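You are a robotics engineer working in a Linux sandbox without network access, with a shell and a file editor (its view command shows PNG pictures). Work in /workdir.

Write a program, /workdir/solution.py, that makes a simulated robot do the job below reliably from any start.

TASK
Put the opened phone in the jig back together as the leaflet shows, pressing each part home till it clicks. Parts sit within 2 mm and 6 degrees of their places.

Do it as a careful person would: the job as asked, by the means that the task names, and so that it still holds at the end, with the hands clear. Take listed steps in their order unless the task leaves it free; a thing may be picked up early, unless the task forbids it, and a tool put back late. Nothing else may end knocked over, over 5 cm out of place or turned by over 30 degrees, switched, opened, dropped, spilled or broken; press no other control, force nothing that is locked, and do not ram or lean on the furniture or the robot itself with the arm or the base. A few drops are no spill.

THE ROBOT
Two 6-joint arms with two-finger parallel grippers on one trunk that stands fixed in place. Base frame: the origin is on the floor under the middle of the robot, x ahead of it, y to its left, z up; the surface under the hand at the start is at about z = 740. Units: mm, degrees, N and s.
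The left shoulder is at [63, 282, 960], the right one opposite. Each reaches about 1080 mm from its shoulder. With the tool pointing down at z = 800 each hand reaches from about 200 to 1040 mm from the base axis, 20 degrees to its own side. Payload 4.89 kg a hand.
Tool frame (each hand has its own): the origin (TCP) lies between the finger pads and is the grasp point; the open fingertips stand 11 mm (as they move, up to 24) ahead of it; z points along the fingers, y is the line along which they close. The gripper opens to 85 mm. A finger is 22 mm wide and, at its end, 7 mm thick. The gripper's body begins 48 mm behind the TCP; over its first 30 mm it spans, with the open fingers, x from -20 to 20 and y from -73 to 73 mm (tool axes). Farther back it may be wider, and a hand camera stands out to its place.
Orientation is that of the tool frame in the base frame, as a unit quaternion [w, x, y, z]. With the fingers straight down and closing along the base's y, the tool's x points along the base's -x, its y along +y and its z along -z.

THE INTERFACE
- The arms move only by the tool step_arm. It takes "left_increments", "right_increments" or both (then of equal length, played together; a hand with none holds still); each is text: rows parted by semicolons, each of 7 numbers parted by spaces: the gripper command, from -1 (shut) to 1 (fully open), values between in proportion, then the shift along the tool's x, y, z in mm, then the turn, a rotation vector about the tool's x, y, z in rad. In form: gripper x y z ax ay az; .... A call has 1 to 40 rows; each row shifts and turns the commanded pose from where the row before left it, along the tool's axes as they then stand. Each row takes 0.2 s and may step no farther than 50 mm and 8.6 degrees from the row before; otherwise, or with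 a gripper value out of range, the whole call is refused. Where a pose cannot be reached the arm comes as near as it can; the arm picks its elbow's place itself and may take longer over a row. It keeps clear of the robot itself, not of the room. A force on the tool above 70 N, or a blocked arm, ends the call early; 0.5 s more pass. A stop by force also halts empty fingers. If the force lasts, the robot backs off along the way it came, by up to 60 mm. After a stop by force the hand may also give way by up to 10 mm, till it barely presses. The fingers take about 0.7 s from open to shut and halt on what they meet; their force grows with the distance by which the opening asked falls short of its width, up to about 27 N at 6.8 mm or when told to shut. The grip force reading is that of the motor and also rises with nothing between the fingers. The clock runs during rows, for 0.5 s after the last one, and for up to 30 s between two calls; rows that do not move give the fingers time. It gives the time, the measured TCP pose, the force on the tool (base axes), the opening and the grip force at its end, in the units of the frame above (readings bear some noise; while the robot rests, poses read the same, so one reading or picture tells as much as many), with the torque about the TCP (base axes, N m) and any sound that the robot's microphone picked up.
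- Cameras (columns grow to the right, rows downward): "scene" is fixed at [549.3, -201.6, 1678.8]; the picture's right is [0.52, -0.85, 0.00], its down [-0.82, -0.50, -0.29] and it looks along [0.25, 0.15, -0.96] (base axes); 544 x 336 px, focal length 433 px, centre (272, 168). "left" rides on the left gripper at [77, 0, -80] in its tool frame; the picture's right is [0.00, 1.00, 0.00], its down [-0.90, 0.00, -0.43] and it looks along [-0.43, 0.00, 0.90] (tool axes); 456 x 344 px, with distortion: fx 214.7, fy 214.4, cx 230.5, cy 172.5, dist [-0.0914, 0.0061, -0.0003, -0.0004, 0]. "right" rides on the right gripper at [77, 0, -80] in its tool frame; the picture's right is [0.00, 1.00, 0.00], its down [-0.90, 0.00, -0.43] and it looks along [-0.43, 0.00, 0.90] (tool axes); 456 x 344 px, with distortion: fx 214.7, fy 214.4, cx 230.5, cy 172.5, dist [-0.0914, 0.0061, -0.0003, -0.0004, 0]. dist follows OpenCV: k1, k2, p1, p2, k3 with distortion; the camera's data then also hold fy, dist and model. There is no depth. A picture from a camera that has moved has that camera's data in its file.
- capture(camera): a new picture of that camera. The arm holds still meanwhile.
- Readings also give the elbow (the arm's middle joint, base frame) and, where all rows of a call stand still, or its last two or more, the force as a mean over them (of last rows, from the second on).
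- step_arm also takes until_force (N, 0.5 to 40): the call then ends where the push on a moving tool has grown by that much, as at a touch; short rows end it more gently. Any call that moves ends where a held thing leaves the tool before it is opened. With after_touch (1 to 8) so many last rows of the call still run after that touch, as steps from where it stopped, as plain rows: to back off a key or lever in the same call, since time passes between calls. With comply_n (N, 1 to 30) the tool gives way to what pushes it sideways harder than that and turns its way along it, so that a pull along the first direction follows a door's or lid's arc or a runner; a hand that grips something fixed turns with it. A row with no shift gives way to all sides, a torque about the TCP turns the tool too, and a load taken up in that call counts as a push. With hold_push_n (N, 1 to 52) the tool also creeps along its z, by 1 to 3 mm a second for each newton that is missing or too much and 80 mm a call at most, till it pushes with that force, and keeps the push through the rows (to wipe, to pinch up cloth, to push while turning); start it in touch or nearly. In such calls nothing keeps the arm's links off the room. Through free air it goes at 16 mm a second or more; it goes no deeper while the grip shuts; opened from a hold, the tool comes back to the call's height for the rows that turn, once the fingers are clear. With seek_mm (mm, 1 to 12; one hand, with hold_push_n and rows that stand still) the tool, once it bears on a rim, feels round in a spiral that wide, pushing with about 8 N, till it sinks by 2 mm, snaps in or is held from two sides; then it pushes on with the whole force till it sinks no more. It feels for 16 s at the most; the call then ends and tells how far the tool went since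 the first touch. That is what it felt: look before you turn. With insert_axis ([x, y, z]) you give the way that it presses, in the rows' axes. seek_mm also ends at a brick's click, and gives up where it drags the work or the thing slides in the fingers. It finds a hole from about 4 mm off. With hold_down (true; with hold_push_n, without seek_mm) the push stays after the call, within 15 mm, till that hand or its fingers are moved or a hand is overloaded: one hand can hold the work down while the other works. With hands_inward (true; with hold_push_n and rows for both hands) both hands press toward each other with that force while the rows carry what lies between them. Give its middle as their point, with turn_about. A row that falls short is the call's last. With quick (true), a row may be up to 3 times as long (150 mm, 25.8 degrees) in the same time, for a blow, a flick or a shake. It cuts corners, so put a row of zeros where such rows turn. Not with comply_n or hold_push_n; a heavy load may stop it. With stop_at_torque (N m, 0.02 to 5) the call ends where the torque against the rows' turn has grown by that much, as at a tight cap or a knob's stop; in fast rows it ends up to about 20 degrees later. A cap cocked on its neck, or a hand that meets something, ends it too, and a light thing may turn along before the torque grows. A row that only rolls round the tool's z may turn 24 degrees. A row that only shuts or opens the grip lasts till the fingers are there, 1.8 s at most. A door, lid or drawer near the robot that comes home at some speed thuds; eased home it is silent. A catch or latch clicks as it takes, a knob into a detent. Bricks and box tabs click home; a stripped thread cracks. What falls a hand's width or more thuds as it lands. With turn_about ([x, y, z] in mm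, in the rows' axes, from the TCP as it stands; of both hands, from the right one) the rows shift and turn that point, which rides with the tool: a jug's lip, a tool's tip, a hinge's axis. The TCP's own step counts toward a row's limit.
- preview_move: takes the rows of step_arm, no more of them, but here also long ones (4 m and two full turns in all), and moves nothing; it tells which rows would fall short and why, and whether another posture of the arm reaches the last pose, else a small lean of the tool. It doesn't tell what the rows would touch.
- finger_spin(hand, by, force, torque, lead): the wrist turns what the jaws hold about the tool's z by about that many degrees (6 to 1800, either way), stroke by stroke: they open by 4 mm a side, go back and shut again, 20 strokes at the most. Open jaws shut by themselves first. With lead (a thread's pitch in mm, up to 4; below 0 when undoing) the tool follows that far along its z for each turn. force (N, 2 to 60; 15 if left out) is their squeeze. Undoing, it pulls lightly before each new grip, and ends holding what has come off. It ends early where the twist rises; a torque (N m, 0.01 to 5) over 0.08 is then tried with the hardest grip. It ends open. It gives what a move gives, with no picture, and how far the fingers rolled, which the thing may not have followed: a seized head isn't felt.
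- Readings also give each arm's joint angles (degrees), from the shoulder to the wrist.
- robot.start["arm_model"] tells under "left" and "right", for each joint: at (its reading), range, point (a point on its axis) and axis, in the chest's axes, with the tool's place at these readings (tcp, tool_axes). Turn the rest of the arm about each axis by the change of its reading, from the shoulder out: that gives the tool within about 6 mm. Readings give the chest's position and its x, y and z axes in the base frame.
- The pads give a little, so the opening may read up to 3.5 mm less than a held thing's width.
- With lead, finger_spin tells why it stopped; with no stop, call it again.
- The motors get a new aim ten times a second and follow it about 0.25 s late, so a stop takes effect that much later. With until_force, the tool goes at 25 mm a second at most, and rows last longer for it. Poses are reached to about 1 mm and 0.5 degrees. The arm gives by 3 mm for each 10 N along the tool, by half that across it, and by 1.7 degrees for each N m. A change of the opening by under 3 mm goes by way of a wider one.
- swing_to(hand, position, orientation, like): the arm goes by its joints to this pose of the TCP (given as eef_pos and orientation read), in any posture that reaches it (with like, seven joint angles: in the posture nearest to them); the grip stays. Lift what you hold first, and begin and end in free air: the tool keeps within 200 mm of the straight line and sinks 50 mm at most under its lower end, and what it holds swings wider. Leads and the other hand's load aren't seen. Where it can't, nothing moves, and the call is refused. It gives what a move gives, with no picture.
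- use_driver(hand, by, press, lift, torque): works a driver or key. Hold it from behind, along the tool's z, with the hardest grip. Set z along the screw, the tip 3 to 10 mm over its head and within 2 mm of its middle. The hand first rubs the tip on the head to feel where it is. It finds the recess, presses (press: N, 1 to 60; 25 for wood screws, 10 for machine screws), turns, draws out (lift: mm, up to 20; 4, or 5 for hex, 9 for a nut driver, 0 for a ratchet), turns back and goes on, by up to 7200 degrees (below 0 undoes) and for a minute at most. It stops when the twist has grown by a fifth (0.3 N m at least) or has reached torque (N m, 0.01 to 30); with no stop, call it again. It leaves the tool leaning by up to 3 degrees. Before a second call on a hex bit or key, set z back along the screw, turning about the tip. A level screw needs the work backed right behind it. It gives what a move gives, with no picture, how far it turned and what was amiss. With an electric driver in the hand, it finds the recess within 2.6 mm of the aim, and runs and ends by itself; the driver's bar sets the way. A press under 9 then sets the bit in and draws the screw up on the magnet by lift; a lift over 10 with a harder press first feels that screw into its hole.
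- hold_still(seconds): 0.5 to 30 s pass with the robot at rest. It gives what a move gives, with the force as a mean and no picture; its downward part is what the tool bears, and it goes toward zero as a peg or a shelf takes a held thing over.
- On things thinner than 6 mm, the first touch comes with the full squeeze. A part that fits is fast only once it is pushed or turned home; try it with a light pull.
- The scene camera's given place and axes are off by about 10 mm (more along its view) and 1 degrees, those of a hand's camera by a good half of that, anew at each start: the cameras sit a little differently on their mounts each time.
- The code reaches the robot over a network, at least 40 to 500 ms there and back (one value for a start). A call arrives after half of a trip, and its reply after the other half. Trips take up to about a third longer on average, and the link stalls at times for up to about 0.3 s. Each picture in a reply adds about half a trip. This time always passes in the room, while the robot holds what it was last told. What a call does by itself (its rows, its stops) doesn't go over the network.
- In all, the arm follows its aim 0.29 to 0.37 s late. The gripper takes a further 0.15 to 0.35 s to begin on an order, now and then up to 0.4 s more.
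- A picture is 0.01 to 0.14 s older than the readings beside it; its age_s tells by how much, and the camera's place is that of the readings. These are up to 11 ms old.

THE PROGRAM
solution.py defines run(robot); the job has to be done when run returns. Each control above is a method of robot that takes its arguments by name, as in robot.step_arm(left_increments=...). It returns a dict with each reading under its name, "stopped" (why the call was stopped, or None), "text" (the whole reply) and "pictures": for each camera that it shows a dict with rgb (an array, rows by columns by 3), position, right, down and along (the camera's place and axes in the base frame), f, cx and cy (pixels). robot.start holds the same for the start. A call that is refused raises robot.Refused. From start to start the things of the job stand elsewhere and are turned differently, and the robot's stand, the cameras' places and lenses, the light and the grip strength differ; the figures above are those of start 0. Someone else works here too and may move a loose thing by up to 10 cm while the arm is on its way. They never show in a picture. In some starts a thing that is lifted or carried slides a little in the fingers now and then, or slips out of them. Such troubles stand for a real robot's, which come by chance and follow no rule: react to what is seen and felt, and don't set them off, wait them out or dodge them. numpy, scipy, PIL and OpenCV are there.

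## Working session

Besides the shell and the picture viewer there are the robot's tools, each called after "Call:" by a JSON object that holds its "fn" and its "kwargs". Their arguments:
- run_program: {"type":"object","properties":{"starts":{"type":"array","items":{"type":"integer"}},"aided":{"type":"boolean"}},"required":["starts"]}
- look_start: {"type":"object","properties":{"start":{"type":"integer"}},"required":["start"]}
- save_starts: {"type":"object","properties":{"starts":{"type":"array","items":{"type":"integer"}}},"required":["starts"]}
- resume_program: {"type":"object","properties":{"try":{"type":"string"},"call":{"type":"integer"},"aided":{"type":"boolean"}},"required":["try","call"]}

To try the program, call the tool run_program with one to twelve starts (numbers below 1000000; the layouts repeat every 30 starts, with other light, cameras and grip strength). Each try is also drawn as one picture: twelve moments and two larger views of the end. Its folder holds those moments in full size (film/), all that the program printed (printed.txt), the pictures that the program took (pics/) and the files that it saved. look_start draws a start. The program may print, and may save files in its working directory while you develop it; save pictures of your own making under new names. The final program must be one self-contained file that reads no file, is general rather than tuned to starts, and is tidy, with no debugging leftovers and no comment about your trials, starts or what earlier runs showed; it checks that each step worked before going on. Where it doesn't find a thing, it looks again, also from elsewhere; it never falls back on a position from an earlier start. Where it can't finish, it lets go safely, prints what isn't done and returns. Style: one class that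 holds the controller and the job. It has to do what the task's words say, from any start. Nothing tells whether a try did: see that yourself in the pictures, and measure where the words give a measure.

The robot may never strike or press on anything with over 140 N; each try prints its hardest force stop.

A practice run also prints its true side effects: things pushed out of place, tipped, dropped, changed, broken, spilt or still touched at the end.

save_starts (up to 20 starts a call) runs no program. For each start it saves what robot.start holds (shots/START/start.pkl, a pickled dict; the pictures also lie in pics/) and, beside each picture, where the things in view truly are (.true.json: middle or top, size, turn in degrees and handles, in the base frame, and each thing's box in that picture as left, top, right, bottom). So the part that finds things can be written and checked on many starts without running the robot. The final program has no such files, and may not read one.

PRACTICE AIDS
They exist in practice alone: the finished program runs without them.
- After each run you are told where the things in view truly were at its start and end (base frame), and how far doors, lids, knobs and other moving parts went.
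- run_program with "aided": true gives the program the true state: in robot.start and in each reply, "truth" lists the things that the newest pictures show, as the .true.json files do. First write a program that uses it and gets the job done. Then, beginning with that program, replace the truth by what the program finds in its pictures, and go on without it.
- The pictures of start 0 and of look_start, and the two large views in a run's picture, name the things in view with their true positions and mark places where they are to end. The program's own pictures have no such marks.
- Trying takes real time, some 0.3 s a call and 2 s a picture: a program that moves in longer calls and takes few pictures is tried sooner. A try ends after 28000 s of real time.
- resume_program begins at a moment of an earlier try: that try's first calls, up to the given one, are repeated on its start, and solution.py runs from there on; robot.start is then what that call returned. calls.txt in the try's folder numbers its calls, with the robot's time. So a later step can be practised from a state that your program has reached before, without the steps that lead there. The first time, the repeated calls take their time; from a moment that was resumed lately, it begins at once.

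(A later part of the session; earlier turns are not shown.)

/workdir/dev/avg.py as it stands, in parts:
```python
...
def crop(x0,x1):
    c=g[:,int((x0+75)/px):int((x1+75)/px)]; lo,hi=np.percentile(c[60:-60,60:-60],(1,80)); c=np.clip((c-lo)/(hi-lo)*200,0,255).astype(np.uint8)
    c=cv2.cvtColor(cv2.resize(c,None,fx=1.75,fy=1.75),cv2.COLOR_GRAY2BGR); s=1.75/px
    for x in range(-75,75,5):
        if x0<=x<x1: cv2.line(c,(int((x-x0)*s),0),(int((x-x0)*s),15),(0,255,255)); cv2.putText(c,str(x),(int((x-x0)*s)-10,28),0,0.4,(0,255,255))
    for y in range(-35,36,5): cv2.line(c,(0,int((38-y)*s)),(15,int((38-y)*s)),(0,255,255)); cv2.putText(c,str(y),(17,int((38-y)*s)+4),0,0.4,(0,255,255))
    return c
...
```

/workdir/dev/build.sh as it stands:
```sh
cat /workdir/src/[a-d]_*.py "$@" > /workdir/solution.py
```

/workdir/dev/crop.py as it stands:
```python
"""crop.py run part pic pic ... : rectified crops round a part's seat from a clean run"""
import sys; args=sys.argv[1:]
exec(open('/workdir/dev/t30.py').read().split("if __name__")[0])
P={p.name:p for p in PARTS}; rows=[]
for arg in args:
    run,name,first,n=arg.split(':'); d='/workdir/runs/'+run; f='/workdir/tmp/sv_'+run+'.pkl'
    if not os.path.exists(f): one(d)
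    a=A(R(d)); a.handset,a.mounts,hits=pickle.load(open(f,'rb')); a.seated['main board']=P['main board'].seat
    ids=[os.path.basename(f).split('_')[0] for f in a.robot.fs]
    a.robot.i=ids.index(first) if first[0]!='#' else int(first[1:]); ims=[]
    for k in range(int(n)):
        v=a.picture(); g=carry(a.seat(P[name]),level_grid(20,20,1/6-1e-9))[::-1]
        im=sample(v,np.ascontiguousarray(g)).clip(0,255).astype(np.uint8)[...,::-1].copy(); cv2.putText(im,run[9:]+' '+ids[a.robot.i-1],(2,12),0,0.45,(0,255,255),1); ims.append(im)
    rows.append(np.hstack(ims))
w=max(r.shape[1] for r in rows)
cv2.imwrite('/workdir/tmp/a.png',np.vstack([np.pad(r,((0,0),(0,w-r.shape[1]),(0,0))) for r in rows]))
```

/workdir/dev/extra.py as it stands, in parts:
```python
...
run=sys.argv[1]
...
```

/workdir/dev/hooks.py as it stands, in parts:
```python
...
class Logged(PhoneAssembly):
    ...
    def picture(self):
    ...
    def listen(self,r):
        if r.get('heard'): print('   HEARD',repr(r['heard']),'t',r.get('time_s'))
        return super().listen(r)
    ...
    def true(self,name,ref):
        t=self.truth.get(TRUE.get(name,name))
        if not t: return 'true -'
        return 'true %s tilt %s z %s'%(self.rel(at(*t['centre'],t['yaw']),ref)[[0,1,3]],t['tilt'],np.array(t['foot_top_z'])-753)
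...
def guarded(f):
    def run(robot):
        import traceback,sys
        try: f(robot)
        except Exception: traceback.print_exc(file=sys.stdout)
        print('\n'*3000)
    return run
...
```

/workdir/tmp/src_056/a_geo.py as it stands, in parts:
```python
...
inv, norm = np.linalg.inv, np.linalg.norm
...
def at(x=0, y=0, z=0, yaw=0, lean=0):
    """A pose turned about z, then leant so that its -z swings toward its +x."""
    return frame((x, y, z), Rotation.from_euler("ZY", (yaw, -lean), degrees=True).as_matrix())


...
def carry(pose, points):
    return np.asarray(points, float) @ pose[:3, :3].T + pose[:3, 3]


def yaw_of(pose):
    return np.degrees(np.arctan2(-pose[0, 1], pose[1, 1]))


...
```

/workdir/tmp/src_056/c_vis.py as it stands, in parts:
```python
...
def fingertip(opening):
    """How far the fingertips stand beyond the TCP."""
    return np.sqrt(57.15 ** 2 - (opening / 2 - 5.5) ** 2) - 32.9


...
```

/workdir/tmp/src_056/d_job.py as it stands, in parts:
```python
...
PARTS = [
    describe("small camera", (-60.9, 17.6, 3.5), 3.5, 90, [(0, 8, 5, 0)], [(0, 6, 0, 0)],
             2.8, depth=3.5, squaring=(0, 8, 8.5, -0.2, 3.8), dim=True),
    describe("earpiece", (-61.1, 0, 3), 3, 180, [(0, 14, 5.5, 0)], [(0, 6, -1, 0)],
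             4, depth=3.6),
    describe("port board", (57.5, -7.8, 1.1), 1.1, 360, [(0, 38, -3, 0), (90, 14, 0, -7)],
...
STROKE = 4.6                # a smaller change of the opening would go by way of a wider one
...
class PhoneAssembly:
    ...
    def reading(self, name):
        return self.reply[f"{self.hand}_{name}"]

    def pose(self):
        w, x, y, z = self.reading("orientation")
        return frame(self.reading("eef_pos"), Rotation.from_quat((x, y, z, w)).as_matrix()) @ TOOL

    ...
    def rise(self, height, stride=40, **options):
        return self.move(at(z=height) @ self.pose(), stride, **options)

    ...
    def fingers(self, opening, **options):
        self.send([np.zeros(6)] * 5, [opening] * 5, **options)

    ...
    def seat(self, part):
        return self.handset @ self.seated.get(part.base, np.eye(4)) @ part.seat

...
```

View /workdir/tmp/check_056_0.png

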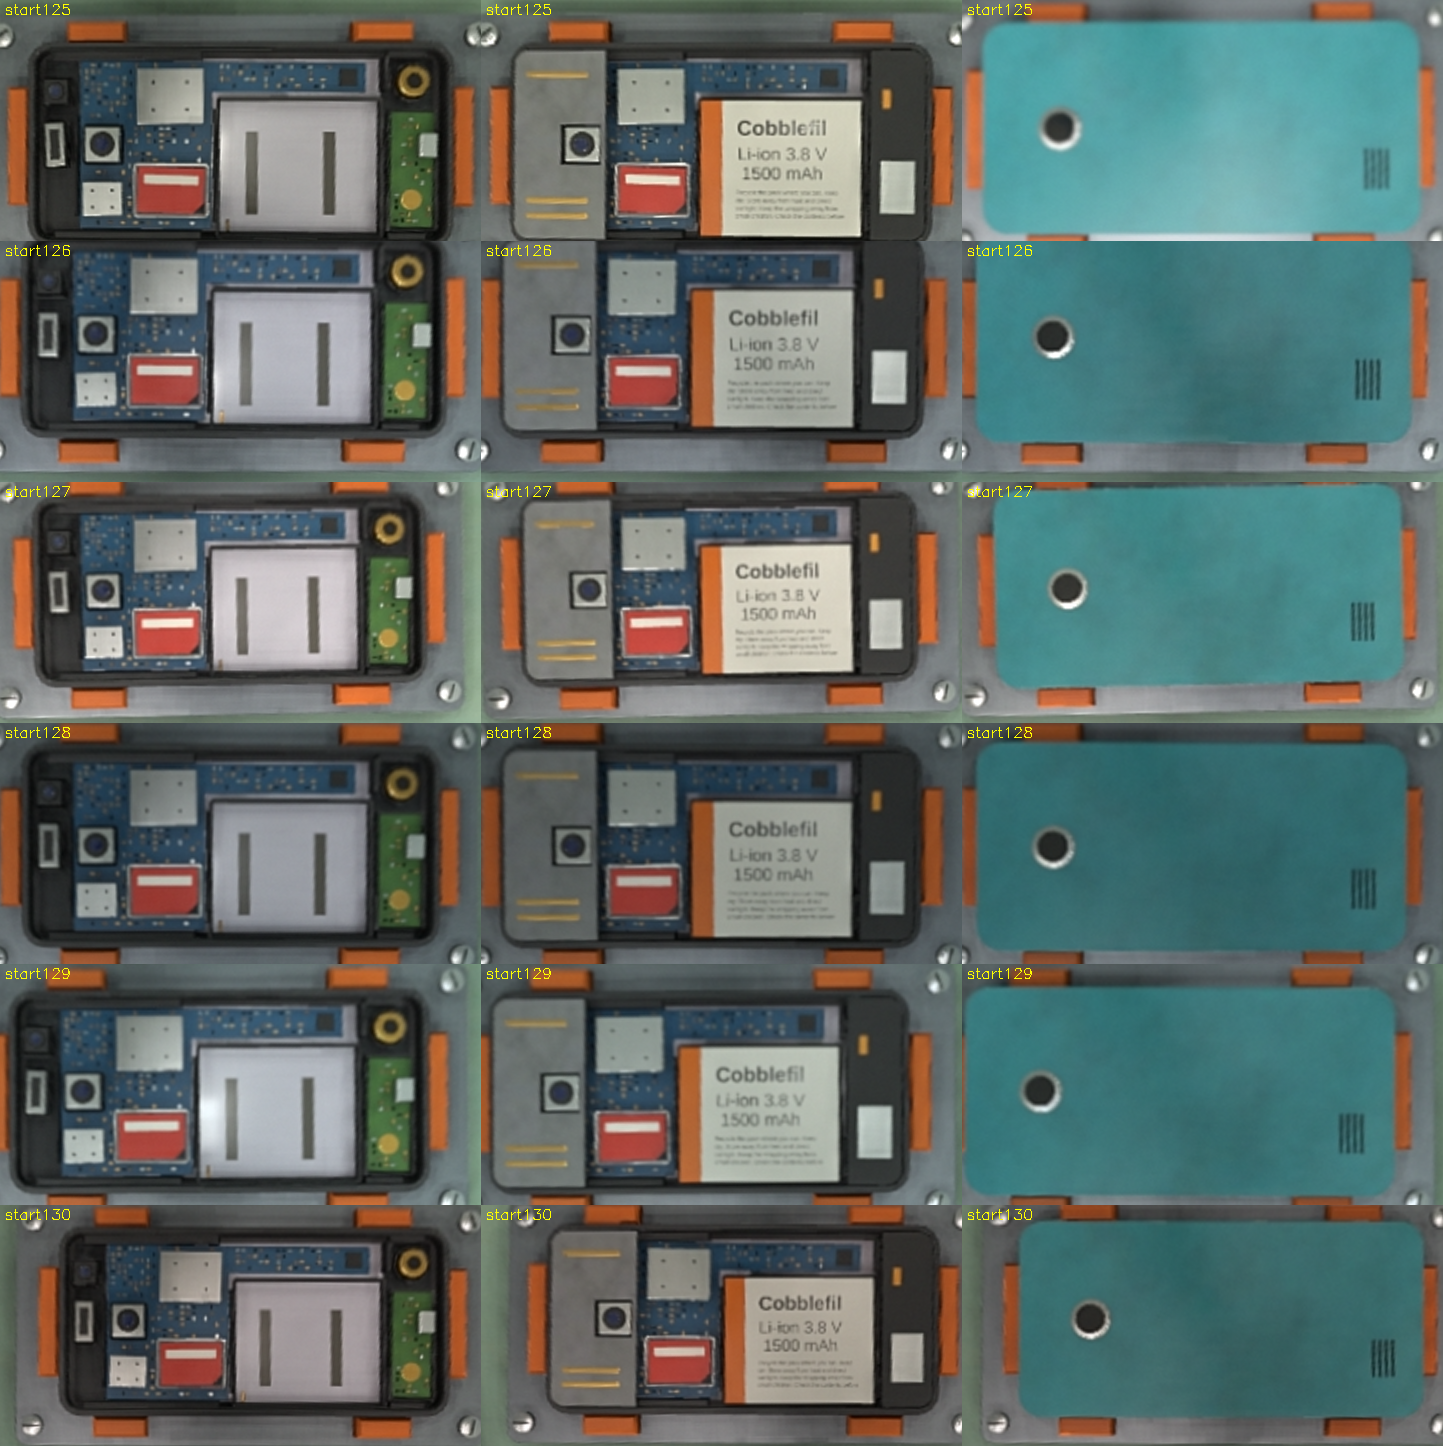

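View /workdir/tmp/check_056_1.png

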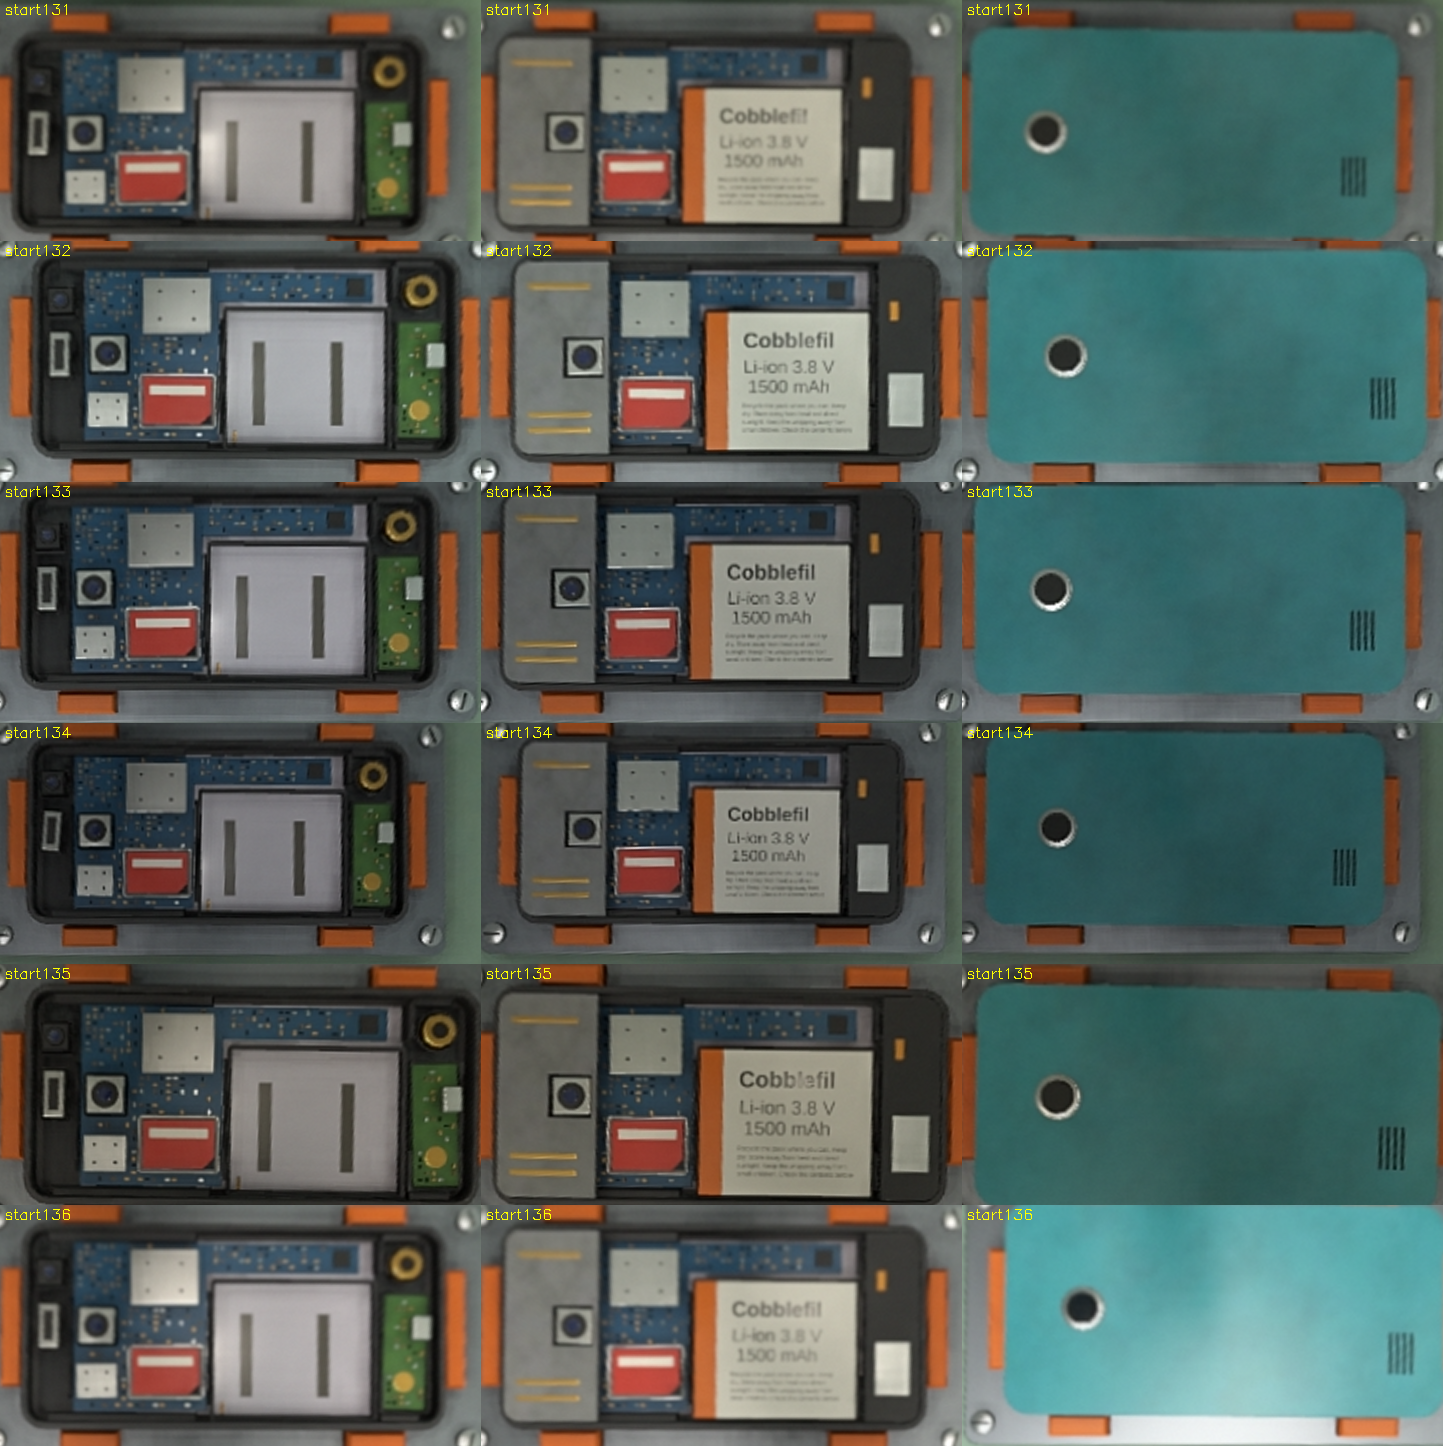

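Call:
{"fn": "run_program", "kwargs": {"starts": [137,3018,41029,90020,150021,222232,333353,480024,600025,720026,840027,960028]}}

```text
start 137: the program ran to its end; ended at 1129 s after 664 calls; force stops 0; side effects: none; picture: runs/057_start137/film.png
truly, at the start (base frame, mm): green port board middle [879.0, -220.0, 755.0], turned -36.0 degrees; blue main board middle [594.0, 144.0, 754.0], turned 28.0 degrees; large shield can middle [597.0, 66.0, 753.0], turned -62.0 degrees; small shield can middle [651.0, 97.0, 753.0], turned -62.0 degrees; large camera middle [735.0, 215.0, 755.0], turned -62.0 degrees; sim card middle [930.0, -156.0, 753.0], turned -36.0 degrees; grey camera cover middle [674.0, 189.0, 752.0], turned -62.0 degrees; black loudspeaker middle [831.0, -185.0, 753.0], turned -36.0 degrees; orange-tipped battery middle [806.0, -269.0, 756.0], turned 144.0 degrees; teal back cover middle [914.0, 1.0, 758.0], turned -42.0 degrees; blue parts rest middle [657.0, 149.0, 746.0], turned -62.0 degrees; open handset middle [742.0, -50.0, 754.0], turned -45.0 degrees
truly, at the end (base frame, mm): teal back cover middle [742.0, -50.0, 758.0], turned -45.0 degrees

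start 3018: the program ran to its end; ended at 1573 s after 843 calls; force stops 0; side effects: none; picture: runs/057_start3018/film.png
truly, at the start (base frame, mm): earpiece middle [663.0, 132.0, 755.0], turned -56.0 degrees; green port board middle [879.0, -219.0, 755.0], turned -31.0 degrees; blue main board middle [546.0, 133.0, 754.0], turned 34.0 degrees; large shield can middle [557.0, 56.0, 753.0], turned -56.0 degrees; small shield can middle [608.0, 92.0, 753.0], turned -56.0 degrees; large camera middle [680.0, 218.0, 755.0], turned -56.0 degrees; sim card middle [922.0, -150.0, 753.0], turned -31.0 degrees; grey camera cover middle [622.0, 186.0, 752.0], turned -56.0 degrees; black loudspeaker middle [827.0, -189.0, 753.0], turned -31.0 degrees; orange-tipped battery middle [811.0, -276.0, 756.0], turned 149.0 degrees; teal back cover middle [816.0, 30.0, 758.0], turned -42.0 degrees; blue parts rest middle [609.0, 144.0, 746.0], turned -56.0 degrees; open handset middle [742.0, -50.0, 754.0], turned -45.0 degrees; phone leaflet middle [921.0, 183.0, 873.0], turned -45.0 degrees; blue parts rest middle [816.0, 30.0, 749.0], turned -42.0 degrees; blue parts rest middle [854.0, -202.0, 746.0], turned -31.0 degrees
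truly, at the end (base frame, mm): earpiece middle [699.0, -7.0, 755.0], turned -45.0 degrees; green port board middle [777.0, -96.0, 755.0], turned -45.0 degrees; blue main board middle [739.0, -46.0, 754.0], turned -45.0 degrees; large shield can middle [738.0, -22.0, 755.0], turned -44.0 degrees; small shield can middle [698.0, -31.0, 755.0], turned -45.0 degrees; large camera middle [711.0, -18.0, 756.0], turned -135.0 degrees; sim card middle [716.0, -44.0, 755.0], turned -45.0 degrees; grey camera cover middle [706.0, -13.0, 757.0], turned -45.0 degrees; black loudspeaker middle [783.0, -91.0, 757.0], turned -46.0 degrees; orange-tipped battery middle [751.0, -69.0, 756.0], turned -45.0 degrees; teal back cover middle [742.0, -50.0, 758.0], turned -45.0 degrees

start 41029: the program ran to its end; ended at 1019 s after 667 calls; force stops 0; side effects: none; picture: runs/057_start41029/film.png
truly, at the start (base frame, mm): earpiece middle [660.0, 75.0, 755.0], turned -37.0 degrees; green port board middle [927.0, -178.0, 755.0], turned -29.0 degrees; blue main board middle [549.0, 38.0, 754.0], turned 53.0 degrees; large shield can middle [585.0, -31.0, 753.0], turned -37.0 degrees; small shield can middle [621.0, 20.0, 753.0], turned -37.0 degrees; large camera middle [648.0, 162.0, 755.0], turned -37.0 degrees; sim card middle [969.0, -107.0, 753.0], turned -29.0 degrees; grey camera cover middle [603.0, 113.0, 752.0], turned -37.0 degrees; black loudspeaker middle [875.0, -148.0, 753.0], turned -29.0 degrees; orange-tipped battery middle [860.0, -235.0, 756.0], turned 151.0 degrees; teal back cover middle [835.0, 34.0, 758.0], turned -47.0 degrees; open handset middle [742.0, -50.0, 754.0], turned -45.0 degrees; blue parts rest middle [605.0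, 69.0, 746.0], turned -37.0 degrees; blue parts rest middle [902.0, -161.0, 746.0], turned -29.0 degrees
truly, at the end (base frame, mm): green port board middle [777.0, -96.0, 755.0], turned -47.0 degrees; blue main board middle [738.0, -46.0, 754.0], turned -45.0 degrees; large shield can middle [737.0, -22.0, 755.0], turned -44.0 degrees; small shield can middle [698.0, -31.0, 755.0], turned -45.0 degrees; grey camera cover middle [706.0, -13.0, 757.0], turned -45.0 degrees; black loudspeaker middle [783.0, -90.0, 757.0], turned -45.0 degrees; orange-tipped battery middle [751.0, -69.0, 756.0], turned -45.0 degrees; teal back cover middle [742.0, -50.0, 758.0], turned -45.0 degrees

start 90020: the program ran to its end; ended at 810 s after 497 calls; force stops 0; side effects: none; picture: runs/057_start90020/film.png
truly, at the start (base frame, mm): earpiece middle [622.0, 117.0, 755.0], turned -24.0 degrees; green port board middle [931.0, -171.0, 755.0], turned -39.0 degrees; blue main board middle [523.0, 56.0, 754.0], turned 66.0 degrees; large shield can middle [574.0, -3.0, 753.0], turned -24.0 degrees; small shield can middle [597.0, 54.0, 753.0], turned -24.0 degrees; large camera middle [591.0, 199.0, 755.0], turned -24.0 degrees; sim card middle [984.0, -109.0, 753.0], turned -39.0 degrees; grey camera cover middle [559.0, 141.0, 752.0], turned -24.0 degrees; black loudspeaker middle [884.0, -133.0, 753.0], turned -39.0 degrees; orange-tipped battery middle [855.0, -216.0, 756.0], turned 141.0 degrees; teal back cover middle [810.0, 39.0, 758.0], turned -42.0 degrees; blue parts rest middle [570.0, 99.0, 746.0], turned -24.0 degrees; open handset middle [742.0, -50.0, 754.0], turned -45.0 degrees; charger board middle [967.0, -313.0, 757.0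], turned -45.0 degrees; blue parts rest middle [909.0, -150.0, 746.0], turned -39.0 degrees; blue parts rest middle [810.0, 39.0, 749.0], turned -42.0 degrees
truly, at the end (base frame, mm): earpiece middle [700.0, -7.0, 755.0], turned -45.0 degrees; green port board middle [778.0, -96.0, 755.0], turned -44.0 degrees; blue main board middle [739.0, -46.0, 754.0], turned -45.0 degrees; large shield can middle [738.0, -22.0, 755.0], turned -45.0 degrees; small shield can middle [695.0, -25.0, 756.0], turned -57.0 degrees; large camera middle [711.0, -18.0, 756.0], turned 47.0 degrees; sim card middle [717.0, -44.0, 755.0], turned -45.0 degrees; grey camera cover middle [559.0, 141.0, 752.0], turned -24.0 degrees; black loudspeaker middle [884.0, -133.0, 753.0], turned -39.0 degrees; orange-tipped battery middle [855.0, -216.0, 756.0], turned 141.0 degrees; teal back cover middle [810.0, 39.0, 758.0], turned -42.0 degrees
Not done: a part came loose and did not click home again. Still to be fitted: camera cover, loudspeaker, battery, back cover.

start 150021: the program ran to its end; ended at 944 s after 624 calls; force stops 0; side effects: none; picture: runs/057_start150021/film.png
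truly, at the start (base frame, mm): earpiece middle [654.0, 76.0, 755.0], turned -31.0 degrees; small camera middle [679.0, 124.0, 755.0], turned -31.0 degrees; green port board middle [917.0, -213.0, 755.0], turned -47.0 degrees; blue main board middle [547.0, 28.0, 754.0], turned 59.0 degrees; large shield can middle [590.0, -37.0, 753.0], turned -31.0 degrees; small shield can middle [620.0, 17.0, 753.0], turned -31.0 degrees; large camera middle [634.0, 161.0, 755.0], turned -31.0 degrees; sim card middle [978.0, -158.0, 753.0], turned -47.0 degrees; grey camera cover middle [594.0, 108.0, 752.0], turned -31.0 degrees; black loudspeaker middle [876.0, -169.0, 753.0], turned -47.0 degrees; orange-tipped battery middle [836.0, -248.0, 756.0], turned 133.0 degrees; teal back cover middle [851.0, 16.0, 758.0], turned -37.0 degrees; open handset middle [742.0, -50.0, 754.0], turned -45.0 degrees; blue parts rest middle [898.0, -190.0, 746.0], turned -47.0 degrees; blue parts rest middle [600.0, 64.0, 746.0], turned -31.0 degrees; charger board middle [967.0, -313.0, 757.0], turned -45.0 degrees
truly, at the end (base frame, mm): green port board middle [778.0, -96.0, 755.0], turned -47.0 degrees; blue main board middle [739.0, -46.0, 754.0], turned -45.0 degrees; large shield can middle [738.0, -22.0, 755.0], turned -45.0 degrees; small shield can middle [698.0, -30.0, 755.0], turned -45.0 degrees; large camera middle [711.0, -18.0, 756.0], turned 45.0 degrees; sim card middle [716.0, -44.0, 755.0], turned -45.0 degrees; grey camera cover middle [706.0, -13.0, 757.0], turned -45.0 degrees; black loudspeaker middle [784.0, -90.0, 757.0], turned -45.0 degrees; orange-tipped battery middle [752.0, -69.0, 756.0], turned -45.0 degrees; teal back cover middle [743.0, -50.0,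 758.0], turned -45.0 degrees

start 222232: the program ran to its end; ended at 1061 s after 635 calls; force stops 0; side effects: none; picture: runs/057_start222232/film.png
truly, at the start (base frame, mm): earpiece middle [608.0, 94.0, 755.0], turned -36.0 degrees; small camera middle [637.0, 140.0, 755.0], turned -36.0 degrees; green port board middle [885.0, -250.0, 755.0], turned -51.0 degrees; blue main board middle [498.0, 54.0, 754.0], turned 54.0 degrees; large shield can middle [536.0, -14.0, 753.0], turned -36.0 degrees; small shield can middle [570.0, 38.0, 753.0], turned -36.0 degrees; large camera middle [595.0, 180.0, 755.0], turned -36.0 degrees; sim card middle [950.0, -200.0, 753.0], turned -51.0 degrees; grey camera cover middle [551.0, 130.0, 752.0], turned -36.0 degrees; black loudspeaker middle [847.0, -204.0, 753.0], turned -51.0 degrees; orange-tipped battery middle [801.0, -279.0, 756.0], turned 129.0 degrees; teal back cover middle [819.0, 45.0, 758.0], turned -49.0 degrees; blue parts rest middle [867.0, -226.0, 746.0], turned -51.0 degrees; open handset middle [742.0, -50.0, 754.0], turned -45.0 degrees; blue parts rest middle [554.0, 86.0, 746.0], turned -36.0 degrees; charger board middle [967.0, -313.0, 757.0], turned -45.0 degrees
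truly, at the end (base frame, mm): green port board middle [777.0, -96.0, 755.0], turned -45.0 degrees; blue main board middle [739.0, -46.0, 754.0], turned -45.0 degrees; large shield can middle [737.0, -22.0, 755.0], turned -44.0 degrees; small shield can middle [698.0, -31.0, 755.0], turned -45.0 degrees; large camera middle [710.0, -18.0, 756.0], turned 46.0 degrees; grey camera cover middle [706.0, -13.0, 757.0], turned -45.0 degrees; black loudspeaker middle [783.0, -90.0, 757.0], turned -45.0 degrees; orange-tipped battery middle [751.0, -69.0, 756.0], turned -45.0 degrees; teal back cover middle [742.0, -50.0, 758.0], turned -45.0 degrees

start 333353: the program ran to its end; ended at 919 s after 588 calls; force stops 0; side effects: none; picture: runs/057_start333353/film.png
truly, at the start (base frame, mm): earpiece middle [626.0, 90.0, 755.0], turned -50.0 degrees; green port board middle [898.0, -224.0, 755.0], turned -52.0 degrees; blue main board middle [510.0, 78.0, 754.0], turned 40.0 degrees; large shield can middle [529.0, 3.0, 753.0], turned -50.0 degrees; small shield can middle [575.0, 44.0, 753.0], turned -50.0 degrees; large camera middle [633.0, 177.0, 755.0], turned -50.0 degrees; sim card middle [963.0, -174.0, 753.0], turned -52.0 degrees; grey camera cover middle [579.0, 139.0, 752.0], turned -50.0 degrees; black loudspeaker middle [860.0, -176.0, 753.0], turned -52.0 degrees; orange-tipped battery middle [814.0, -251.0, 756.0], turned 128.0 degrees; teal back cover middle [813.0, 59.0, 758.0], turned -34.0 degrees; phone leaflet middle [899.0, 210.0, 873.0], turned -46.0 degrees; open handset middle [742.0, -50.0, 754.0], turned -45.0 degrees; blue parts rest middle [571.0, 96.0, 746.0], turned -50.0 degrees; blue parts rest middle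 [881.0, -199.0, 746.0], turned -52.0 degrees; blue parts rest middle [813.0, 59.0, 749.0], turned -34.0 degrees
truly, at the end (base frame, mm): earpiece middle [700.0, -7.0, 755.0], turned -45.0 degrees; green port board middle [778.0, -96.0, 755.0], turned -44.0 degrees; blue main board middle [739.0, -46.0, 754.0], turned -45.0 degrees; large shield can middle [738.0, -22.0, 755.0], turned -45.0 degrees; small shield can middle [698.0, -31.0, 755.0], turned -45.0 degrees; large camera middle [711.0, -18.0, 756.0], turned -135.0 degrees; sim card middle [716.0, -44.0, 755.0], turned -46.0 degrees; grey camera cover middle [706.0, -13.0, 757.0], turned -45.0 degrees; black loudspeaker middle [784.0, -91.0, 757.0], turned -45.0 degrees; orange-tipped battery middle [752.0, -69.0, 756.0], turned -45.0 degrees; teal back cover middle [743.0, -50.0, 758.0], turned -45.0 degrees

start 480024: the program ran to its end; ended at 1015 s after 596 calls; force stops 0; side effects: none; picture: runs/057_start480024/film.png
truly, at the start (base frame, mm): green port board middle [917.0, -212.0, 755.0], turned -39.0 degrees; blue main board middle [515.0, 107.0, 754.0], turned 34.0 degrees; large shield can middle [526.0, 30.0, 753.0], turned -56.0 degrees; small shield can middle [577.0, 66.0, 753.0], turned -56.0 degrees; large camera middle [650.0, 191.0, 755.0], turned -56.0 degrees; sim card middle [970.0, -150.0, 753.0], turned -39.0 degrees; grey camera cover middle [591.0, 159.0, 752.0], turned -56.0 degrees; black loudspeaker middle [870.0, -174.0, 753.0], turned -39.0 degrees; orange-tipped battery middle [842.0, -258.0, 756.0], turned 141.0 degrees; teal back cover middle [816.0, 51.0, 758.0], turned -52.0 degrees; blue parts rest middle [578.0, 117.0,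 746.0], turned -56.0 degrees; open handset middle [742.0, -50.0, 754.0], turned -45.0 degrees
truly, at the end (base frame, mm): green port board middle [778.0, -96.0, 755.0], turned -47.0 degrees; blue main board middle [739.0, -46.0, 754.0], turned -45.0 degrees; large shield can middle [738.0, -22.0, 755.0], turned -45.0 degrees; small shield can middle [698.0, -31.0, 755.0], turned -46.0 degrees; grey camera cover middle [706.0, -13.0, 757.0], turned -45.0 degrees; black loudspeaker middle [784.0, -91.0, 757.0], turned -45.0 degrees; orange-tipped battery middle [752.0, -69.0, 756.0], turned -45.0 degrees; teal back cover middle [743.0, -50.0, 758.0], turned -45.0 degrees

start 600025: the program ran to its end; ended at 794 s after 517 calls; force stops 0; side effects: none; picture: runs/057_start600025/film.png
truly, at the start (base frame, mm): earpiece middle [703.0, 121.0, 755.0], turned -42.0 degrees; green port board middle [955.0, -189.0, 755.0], turned -49.0 degrees; blue main board middle [589.0, 94.0, 754.0], turned 48.0 degrees; large shield can middle [619.0, 22.0, 753.0], turned -42.0 degrees; small shield can middle [659.0, 69.0, 753.0], turned -42.0 degrees; large camera middle [698.0, 209.0, 755.0], turned -42.0 degrees; sim card middle [1018.0, -137.0, 753.0], turned -49.0 degrees; grey camera cover middle [649.0, 164.0, 752.0], turned -42.0 degrees; black loudspeaker middle [915.0, -144.0, 753.0], turned -49.0 degrees; orange-tipped battery middle [872.0, -221.0, 756.0], turned 131.0 degrees; teal back cover middle [874.0, 22.0, 758.0], turned -47.0 degrees; blue parts rest middle [647.0, 120.0, 746.0], turned -42.0 degrees; open handset middle [742.0, -50.0, 754.0], turned -45.0 degrees; phone leaflet middle [975.0, 154.0, 873.0], turned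 -42.0 degrees
truly, at the end (base frame, mm): earpiece middle [699.0, -7.0, 755.0], turned -49.0 degrees; green port board middle [778.0, -96.0, 755.0], turned -45.0 degrees; blue main board middle [739.0, -46.0, 754.0], turned -45.0 degrees; large shield can middle [738.0, -22.0, 755.0], turned -44.0 degrees; small shield can middle [697.0, -28.0, 757.0], turned -56.0 degrees; large camera middle [711.0, -18.0, 756.0], turned 46.0 degrees; sim card middle [716.0, -45.0, 755.0], turned -44.0 degrees; grey camera cover middle [649.0, 164.0, 752.0], turned -42.0 degrees; black loudspeaker middle [915.0, -144.0, 753.0], turned -49.0 degrees; orange-tipped battery middle [872.0, -221.0, 756.0], turned 131.0 degrees; teal back cover middle [874.0, 22.0, 758.0], turned -47.0 degrees
Not done: a part came loose and did not click home again. Still to be fitted: camera cover, loudspeaker, battery, back cover.

start 720026: the program ran to its end; ended at 1020 s after 672 calls; force stops 0; side effects: none; picture: runs/057_start720026/film.png
truly, at the start (base frame, mm): earpiece middle [692.0, 138.0, 755.0], turned -34.0 degrees; small camera middle [718.0, 185.0, 755.0], turned -34.0 degrees; green port board middle [900.0, -243.0, 755.0], turned -54.0 degrees; blue main board middle [583.0, 94.0, 754.0], turned 56.0 degrees; large shield can middle [623.0, 27.0, 753.0], turned -34.0 degrees; small shield can middle [656.0, 80.0, 753.0], turned -34.0 degrees; large camera middle [675.0, 224.0, 755.0], turned -34.0 degrees; sim card middle [968.0, -196.0, 753.0], turned -54.0 degrees; grey camera cover middle [633.0, 172.0, 752.0], turned -34.0 degrees; black loudspeaker middle [865.0, -194.0, 753.0], turned -54.0 degrees; orange-tipped battery middle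 [816.0, -267.0, 756.0], turned 126.0 degrees; teal back cover middle [851.0, 38.0, 758.0], turned -20.0 degrees; blue parts rest middle [637.0, 128.0, 746.0], turned -34.0 degrees; phone leaflet middle [961.0, 199.0, 873.0], turned -46.0 degrees; blue parts rest middle [885.0, -217.0, 746.0], turned -54.0 degrees; open handset middle [742.0, -50.0, 754.0], turned -45.0 degrees
truly, at the end (base frame, mm): earpiece middle [699.0, -6.0, 755.0], turned -45.0 degrees; green port board middle [777.0, -95.0, 755.0], turned -45.0 degrees; blue main board middle [739.0, -45.0, 754.0], turned -45.0 degrees; large shield can middle [738.0, -22.0, 755.0], turned -45.0 degrees; small shield can middle [698.0, -30.0, 755.0], turned -45.0 degrees; large camera middle [711.0, -17.0, 756.0], turned 45.0 degrees; sim card middle [716.0, -44.0, 755.0], turned -45.0 degrees; grey camera cover middle [706.0, -12.0, 757.0], turned -45.0 degrees; black loudspeaker middle [783.0, -90.0, 757.0], turned -45.0 degrees; teal back cover middle [742.0, -49.0, 758.0], turned -45.0 degrees

start 840027: the program ran to its end; ended at 1010 s after 668 calls; force stops 0; side effects: none; picture: runs/057_start840027/film.png
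truly, at the start (base frame, mm): earpiece middle [618.0, 61.0, 755.0], turned -65.0 degrees; green port board middle [894.0, -212.0, 755.0], turned -58.0 degrees; blue main board middle [503.0, 81.0, 754.0], turned 25.0 degrees; large shield can middle [502.0, 4.0, 753.0], turned -65.0 degrees; small shield can middle [557.0, 31.0, 753.0], turned -65.0 degrees; large camera middle [649.0, 144.0, 755.0], turned -65.0 degrees; sim card middle [964.0, -170.0, 753.0], turned -58.0 degrees; grey camera cover middle [586.0, 122.0, 752.0], turned -65.0 degrees; black loudspeaker middle [862.0, -161.0, 753.0], turned -58.0 degrees; orange-tipped battery middle [808.0, -231.0, 756.0], turned 122.0 degrees; teal back cover middle [842.0, 45.0, 758.0], turned -45.0 degrees; blue parts rest middle [567.0, 82.0, 746.0], turned -65.0 degrees; open handset middle [742.0, -50.0, 754.0], turned -45.0 degrees; blue parts rest middle [842.0, 45.0, 749.0], turned -45.0 degrees
truly, at the end (base frame, mm): earpiece middle [699.0, -7.0, 755.0], turned -42.0 degrees; green port board middle [777.0, -96.0, 755.0], turned -46.0 degrees; blue main board middle [739.0, -46.0, 754.0], turned -45.0 degrees; large shield can middle [737.0, -22.0, 755.0], turned -44.0 degrees; small shield can middle [698.0, -31.0, 755.0], turned -45.0 degrees; large camera middle [711.0, -18.0, 756.0], turned -135.0 degrees; grey camera cover middle [706.0, -13.0, 757.0], turned -45.0 degrees; black loudspeaker middle [783.0, -91.0, 757.0], turned -45.0 degrees; orange-tipped battery middle [751.0, -69.0, 756.0], turned -45.0 degrees; teal back cover middle [742.0, -50.0, 758.0], turned -45.0 degrees

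start 960028: the program ran to its end; ended at 1102 s after 637 calls; force stops 0; side effects: none; picture: runs/057_start960028/film.png
truly, at the start (base frame, mm): green port board middle [899.0, -196.0, 755.0], turned -33.0 degrees; blue main board middle [549.0, 88.0, 754.0], turned 64.0 degrees; large shield can middle [598.0, 27.0, 753.0], turned -26.0 degrees; small shield can middle [623.0, 83.0, 753.0], turned -26.0 degrees; large camera middle [623.0, 228.0, 755.0], turned -26.0 degrees; sim card middle [945.0, -128.0, 753.0], turned -33.0 degrees; grey camera cover middle [588.0, 172.0, 752.0], turned -26.0 degrees; black loudspeaker middle [849.0, -164.0, 753.0], turned -33.0 degrees; orange-tipped battery middle [829.0, -250.0, 756.0], turned 147.0 degrees; teal back cover middle [814.0, 73.0, 758.0], turned -50.0 degrees; open handset middle [742.0, -50.0, 754.0], turned -45.0 degrees; blue parts rest middle [599.0, 129.0, 746.0], turned -26.0 degrees; blue parts rest middle [875.0, -178.0, 746.0], turned -33.0 degrees; blue parts rest middle [814.0, 73.0, 749.0], turned -50.0 degrees
truly, at the end (base frame, mm): green port board middle [777.0, -96.0, 755.0], turned -44.0 degrees; blue main board middle [738.0, -46.0, 754.0], turned -46.0 degrees; large shield can middle [738.0, -22.0, 755.0], turned -45.0 degrees; small shield can middle [698.0, -30.0, 755.0], turned -46.0 degrees; grey camera cover middle [706.0, -13.0, 757.0], turned -45.0 degrees; black loudspeaker middle [783.0, -90.0, 757.0], turned -45.0 degrees; orange-tipped battery middle [751.0, -69.0, 756.0], turned -45.0 degrees; teal back cover middle [742.0, -49.0, 758.0], turned -45.0 degrees
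```

```bash
cd /workdir; python3 dev/extra.py 057; for s in 90020 600025; do ls runs/057_start$s/pics/*right.png | tail -9 | xargs -n1 basename | tr '\n' ' '; echo; n=$(grep capture runs/057_start$s/calls.txt | tail -3 | head -1 | cut -d' ' -f1); sed -n "$n,$((n+40))p" runs/057_start$s/calls.txt | sed 's/ s step_arm//' | tr '\n' ';'; echo; done; python3 - <<'EOF'
import glob,os,subprocess,cv2,numpy as np
rows=[]
for s in (90020,600025):
    fs=sorted(glob.glob(f'/workdir/runs/057_start{s}/pics/*right.png')); ids=[os.path.basename(f).split('_')[0] for f in fs]
    r=[]
    for i,n in ((ids[-9],1),(ids[-2],2)):
        subprocess.run(['python3','dev/crop.py',f'057_start{s}:small can:{i}:{n}']); r.append(cv2.imread('tmp/a.png'))
    rows.append(np.hstack(r))
cv2.imwrite('tmp/a.png',np.vstack(rows))
EOF
```

```text
057_start137 parts 12 pre 14 {'coin motor': 16, 'large can': 16} left pics 12
057_start3018 parts 13 pre 14 {'coin motor': 44, 'battery': 12} left pics 0
057_start41029 nominal
057_start90020 parts 9 pre 14 {} left pics 0
057_start150021 nominal
057_start222232 nominal
057_start333353 nominal
057_start480024 nominal
057_start600025 parts 9 pre 14 {} left pics 0
057_start720026 nominal
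057_start840027 parts 13 pre 14 {'main board': 12} left pics 0
057_start960028 nominal
432_right.png 434_right.png 436_right.png 438_right.png 440_right.png 442_right.png 444_right.png 467_right.png 476_right.png 
399 637.0 s capture;400 639.9;401 641.0;402 642.2;403 644.2;404 645.4;405 646.6;406 649.0;407 651.2;408 653.2;409 655.2;410 657.6;411 659.0;412 660.0;413 661.6;414 663.2;415 664.4;416 665.6;417 668.2;418 670.2;419 671.6;420 673.4;421 673.6 s capture;422 676.9;423 678.0;424 685.3;425 687.3;426 688.5;427 689.5;428 693.0;429 693.2 s capture;430 696.5;431 697.7;432 701.0;433 702.6;434 703.8;435 704.9;436 706.0;437 707.0;438 710.2;439 711.8;
446_right.png 448_right.png 450_right.png 452_right.png 454_right.png 456_right.png 458_right.png 483_right.png 491_right.png 
411 623.0 s capture;412 625.5;413 626.7;414 627.8;415 628.9;416 630.1;417 632.0;418 634.4;419 636.3;420 638.4;421 640.4;422 642.5;423 643.8;424 644.8;425 646.1;426 648.1;427 649.4;428 652.1;429 653.3;430 654.4;431 655.5;432 657.7;433 659.0;434 661.0;435 661.0 s capture;436 664.2;437 665.4;438 668.8;439 669.9;440 670.8;441 674.4;442 674.4 s capture;443 677.6;444 678.7;445 679.9;446 683.1;447 684.6;448 685.7;449 686.7;450 687.6;451 688.7;
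```

View /workdir/tmp/a.png

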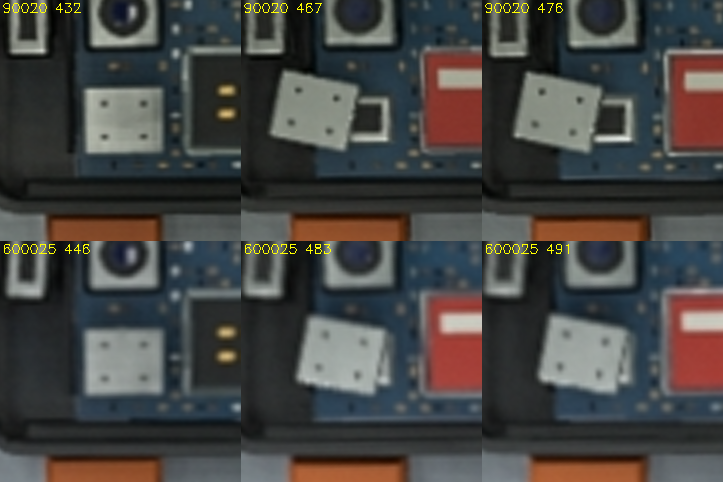

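```bash
cd /workdir; cat > dev/x21.py <<'EOF'

def go(robot):
    j=Logged(robot); j.handset=at(742.67,-49.71,753,-45); j.seated['main board']=PARTS[4].seat; j.listen(robot.start)
    def state(tag):
        T=inv(j.handset)@j.pose(); o=j.reading('opening')
        print(tag,j.reply['stopped'],'op',o,j.reading('grasp_force'),'f',j.reading('ft_force'),'yaw %.0f lean %.0f'%(yaw_of(T),np.degrees(np.arccos(T[2,2]))),carry(T,[(x,s*(o/2+7),-fingertip(o)) for s in(-1,1) for x in(-11,11)]).round(1).tolist())
        j.picture()
        for k in (5,8): print('    ',PARTS[k].name,j.true(PARTS[k].name,j.seat(PARTS[k])))
    state('start'); j.fingers(j.reading('opening')+STROKE); state('opened'); j.rise(8,4); state('risen')
run=guarded(go)
EOF
sh dev/build.sh dev/hooks.py dev/x21.py
```

```text
(no output)
```

Call:
{"fn": "resume_program", "kwargs": {"try": "057_start90020", "call": 417, "aided": true}}

```text
start 90020: the program ran to its end; ended at 673 s after 5 calls; force stops 0; side effects: none; picture: runs/058_start90020/film.png
truly, at the start (base frame, mm): earpiece middle [622.0, 117.0, 755.0], turned -24.0 degrees; green port board middle [931.0, -171.0, 755.0], turned -39.0 degrees; blue main board middle [523.0, 56.0, 754.0], turned 66.0 degrees; large shield can middle [574.0, -3.0, 753.0], turned -24.0 degrees; small shield can middle [597.0, 54.0, 753.0], turned -24.0 degrees; large camera middle [591.0, 199.0, 755.0], turned -24.0 degrees; sim card middle [984.0, -109.0, 753.0], turned -39.0 degrees; grey camera cover middle [559.0, 141.0, 752.0], turned -24.0 degrees; black loudspeaker middle [884.0, -133.0, 753.0], turned -39.0 degrees; orange-tipped battery middle [855.0, -216.0, 756.0], turned 141.0 degrees; teal back cover middle [810.0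, 39.0, 758.0], turned -42.0 degrees; blue parts rest middle [570.0, 99.0, 746.0], turned -24.0 degrees; open handset middle [742.0, -50.0, 754.0], turned -45.0 degrees; charger board middle [967.0, -313.0, 757.0], turned -45.0 degrees; blue parts rest middle [909.0, -150.0, 746.0], turned -39.0 degrees; blue parts rest middle [810.0, 39.0, 749.0], turned -42.0 degrees
truly, at the end (base frame, mm): earpiece middle [699.0, -6.0, 755.0], turned -45.0 degrees; small camera middle [712.0, 6.0, 755.0], turned 45.0 degrees; coin motor middle [797.0, -75.0, 755.0], turned -103.0 degrees; green port board middle [777.0, -96.0, 755.0], turned -44.0 degrees; blue main board middle [738.0, -46.0, 754.0], turned -45.0 degrees; large shield can middle [737.0, -22.0, 755.0], turned -45.0 degrees; small shield can middle [697.0, -31.0, 755.0], turned -45.0 degrees; large camera middle [710.0, -18.0, 756.0], turned 46.0 degrees; sim card middle [715.0, -44.0, 756.0], turned -46.0 degrees; grey camera cover middle [559.0, 141.0, 752.0], turned -24.0 degrees; black loudspeaker middle [884.0, -133.0, 753.0], turned -39.0 degrees; orange-tipped battery middle [855.0, -216.0, 756.0], turned 141.0 degrees; teal back cover middle [810.0, 39.0, 758.0], turned -42.0 degrees; open handset middle [742.0, -50.0, 754.0], turned -45.0 degrees; blue parts rest middle [810.0, 39.0, 749.0], turned -42.0 degrees; blue parts rest middle [570.0, 99.0, 746.0], turned -24.0 degrees
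```

Call:
{"fn": "resume_program", "kwargs": {"try": "057_start600025", "call": 431, "aided": true}}

```text
start 600025: the program ran to its end; ended at 659 s after 5 calls; force stops 0; side effects: none; picture: runs/059_start600025/film.png
truly, at the start (base frame, mm): earpiece middle [703.0, 121.0, 755.0], turned -42.0 degrees; green port board middle [955.0, -189.0, 755.0], turned -49.0 degrees; blue main board middle [589.0, 94.0, 754.0], turned 48.0 degrees; large shield can middle [619.0, 22.0, 753.0], turned -42.0 degrees; small shield can middle [659.0, 69.0, 753.0], turned -42.0 degrees; large camera middle [698.0, 209.0, 755.0], turned -42.0 degrees; sim card middle [1018.0, -137.0, 753.0], turned -49.0 degrees; grey camera cover middle [649.0, 164.0, 752.0], turned -42.0 degrees; black loudspeaker middle [915.0, -144.0, 753.0], turned -49.0 degrees; orange-tipped battery middle [872.0, -221.0, 756.0], turned 131.0 degrees; teal back cover middle [874.0, 22.0, 758.0], turned -47.0 degrees; blue parts rest middle [647.0, 120.0, 746.0], turned -42.0 degrees; open handset middle [742.0, -50.0, 754.0], turned -45.0 degrees; phone leaflet middle [975.0, 154.0, 873.0], turned -42.0 degrees
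truly, at the end (base frame, mm): earpiece middle [699.0, -6.0, 755.0], turned -49.0 degrees; small camera middle [712.0, 6.0, 755.0], turned 45.0 degrees; coin motor middle [797.0, -75.0, 755.0], turned -97.0 degrees; green port board middle [777.0, -96.0, 755.0], turned -46.0 degrees; blue main board middle [738.0, -45.0, 754.0], turned -45.0 degrees; large shield can middle [737.0, -22.0, 755.0], turned -44.0 degrees; small shield can middle [696.0, -28.0, 757.0], turned -56.0 degrees; large camera middle [710.0, -18.0, 756.0], turned 45.0 degrees; sim card middle [716.0, -44.0, 756.0], turned -44.0 degrees; grey camera cover middle [649.0, 164.0, 752.0], turned -42.0 degrees; black loudspeaker middle [915.0, -144.0, 753.0], turned -49.0 degrees; orange-tipped battery middle [872.0, -221.0, 756.0], turned 131.0 degrees; teal back cover middle [874.0, 22.0, 758.0], turned -47.0 degrees; open handset middle [742.0, -49.0, 754.0], turned -45.0 degrees; blue parts rest middle [874.0, 22.0, 749.0], turned -47.0 degrees; blue parts rest middle [647.0, 120.0, 746.0], turned -42.0 degrees
```

```bash
cd /workdir; grep -hv '^ *$' runs/058_*/printed.txt runs/059_*/printed.txt | cut -c1-400; ls runs/058_*/pics runs/059_*/pics
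```

```text
start None op 21.9 8.6 f [1.6, -0.3, 0.3] yaw 91 lean 18 [[-4.3, -20.4, 3.3], [-4.5, 0.5, 10.1], [-40.2, -20.8, 3.3], [-40.4, 0.1, 10.1]]
     small can true [ 0.23 -0.16 -0.  ] tilt 0 z [1. 4.]
     sim card true [ 0.26 -0.13  1.  ] tilt 2 z [ 9. 10.]
opened None op 26.5 0.0 f [0.8, -0.6, 0.5] yaw 90 lean 18 [[-2.1, -20.7, 3.5], [-2.1, 0.2, 10.4], [-42.6, -20.8, 3.5], [-42.6, 0.1, 10.3]]
     small can true [-0.47 -0.86 -0.  ] tilt 0 z [1. 4.]
     sim card true [-1.15 -0.13 -1.  ] tilt 0 z [3. 4.]
risen None op 26.5 0.0 f [0.3, -0.9, 0.7] yaw 90 lean 18 [[-2.1, -20.8, 11.4], [-2.2, 0.1, 18.3], [-42.6, -20.9, 11.4], [-42.7, 0.0, 18.2]]
     small can true [-0.47 -0.86 -0.  ] tilt 0 z [1. 4.]
     sim card true [-1.15 -0.13 -1.  ] tilt 0 z [3. 4.]
start None op 22.2 13.0 f [0.2, -0.8, -0.5] yaw 91 lean 24 [[-4.5, -19.2, 4.1], [-4.7, 0.8, 13.1], [-40.7, -19.6, 4.1], [-40.9, 0.4, 13.1]]
     small can true [-1.89  0.55 -5.  ] tilt 2 z [3. 6.]
     sim card true [-0.45  0.58 -0.  ] tilt 2 z [ 9. 11.]
opened None op 26.2 0.0 f [0.5, -0.1, -0.4] yaw 91 lean 24 [[-2.5, -19.2, 4.4], [-2.7, 0.8, 13.5], [-42.7, -19.7, 4.4], [-42.9, 0.4, 13.5]]
     small can true [ -3.3    0.55 -11.  ] tilt 0 z [2. 5.]
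     sim card true [-0.45  0.58  1.  ] tilt 0 z [3. 4.]
risen None op 26.2 0.1 f [-0.7, -0.2, 0.8] yaw 91 lean 24 [[-3.3, -19.1, 11.6], [-3.5, 1.0, 20.7], [-43.5, -19.5, 11.6], [-43.7, 0.5, 20.6]]
     small can true [ -3.3    0.55 -11.  ] tilt 0 z [2. 5.]
     sim card true [-0.45  0.58  1.  ] tilt 0 z [3. 4.]
runs/058_start90020/pics:
465_right.json
465_right.png
467_right.json
467_right.png
469_right.json
469_right.png

runs/059_start600025/pics:
481_right.json
481_right.png
483_right.json
483_right.png
485_right.json
485_right.png
```

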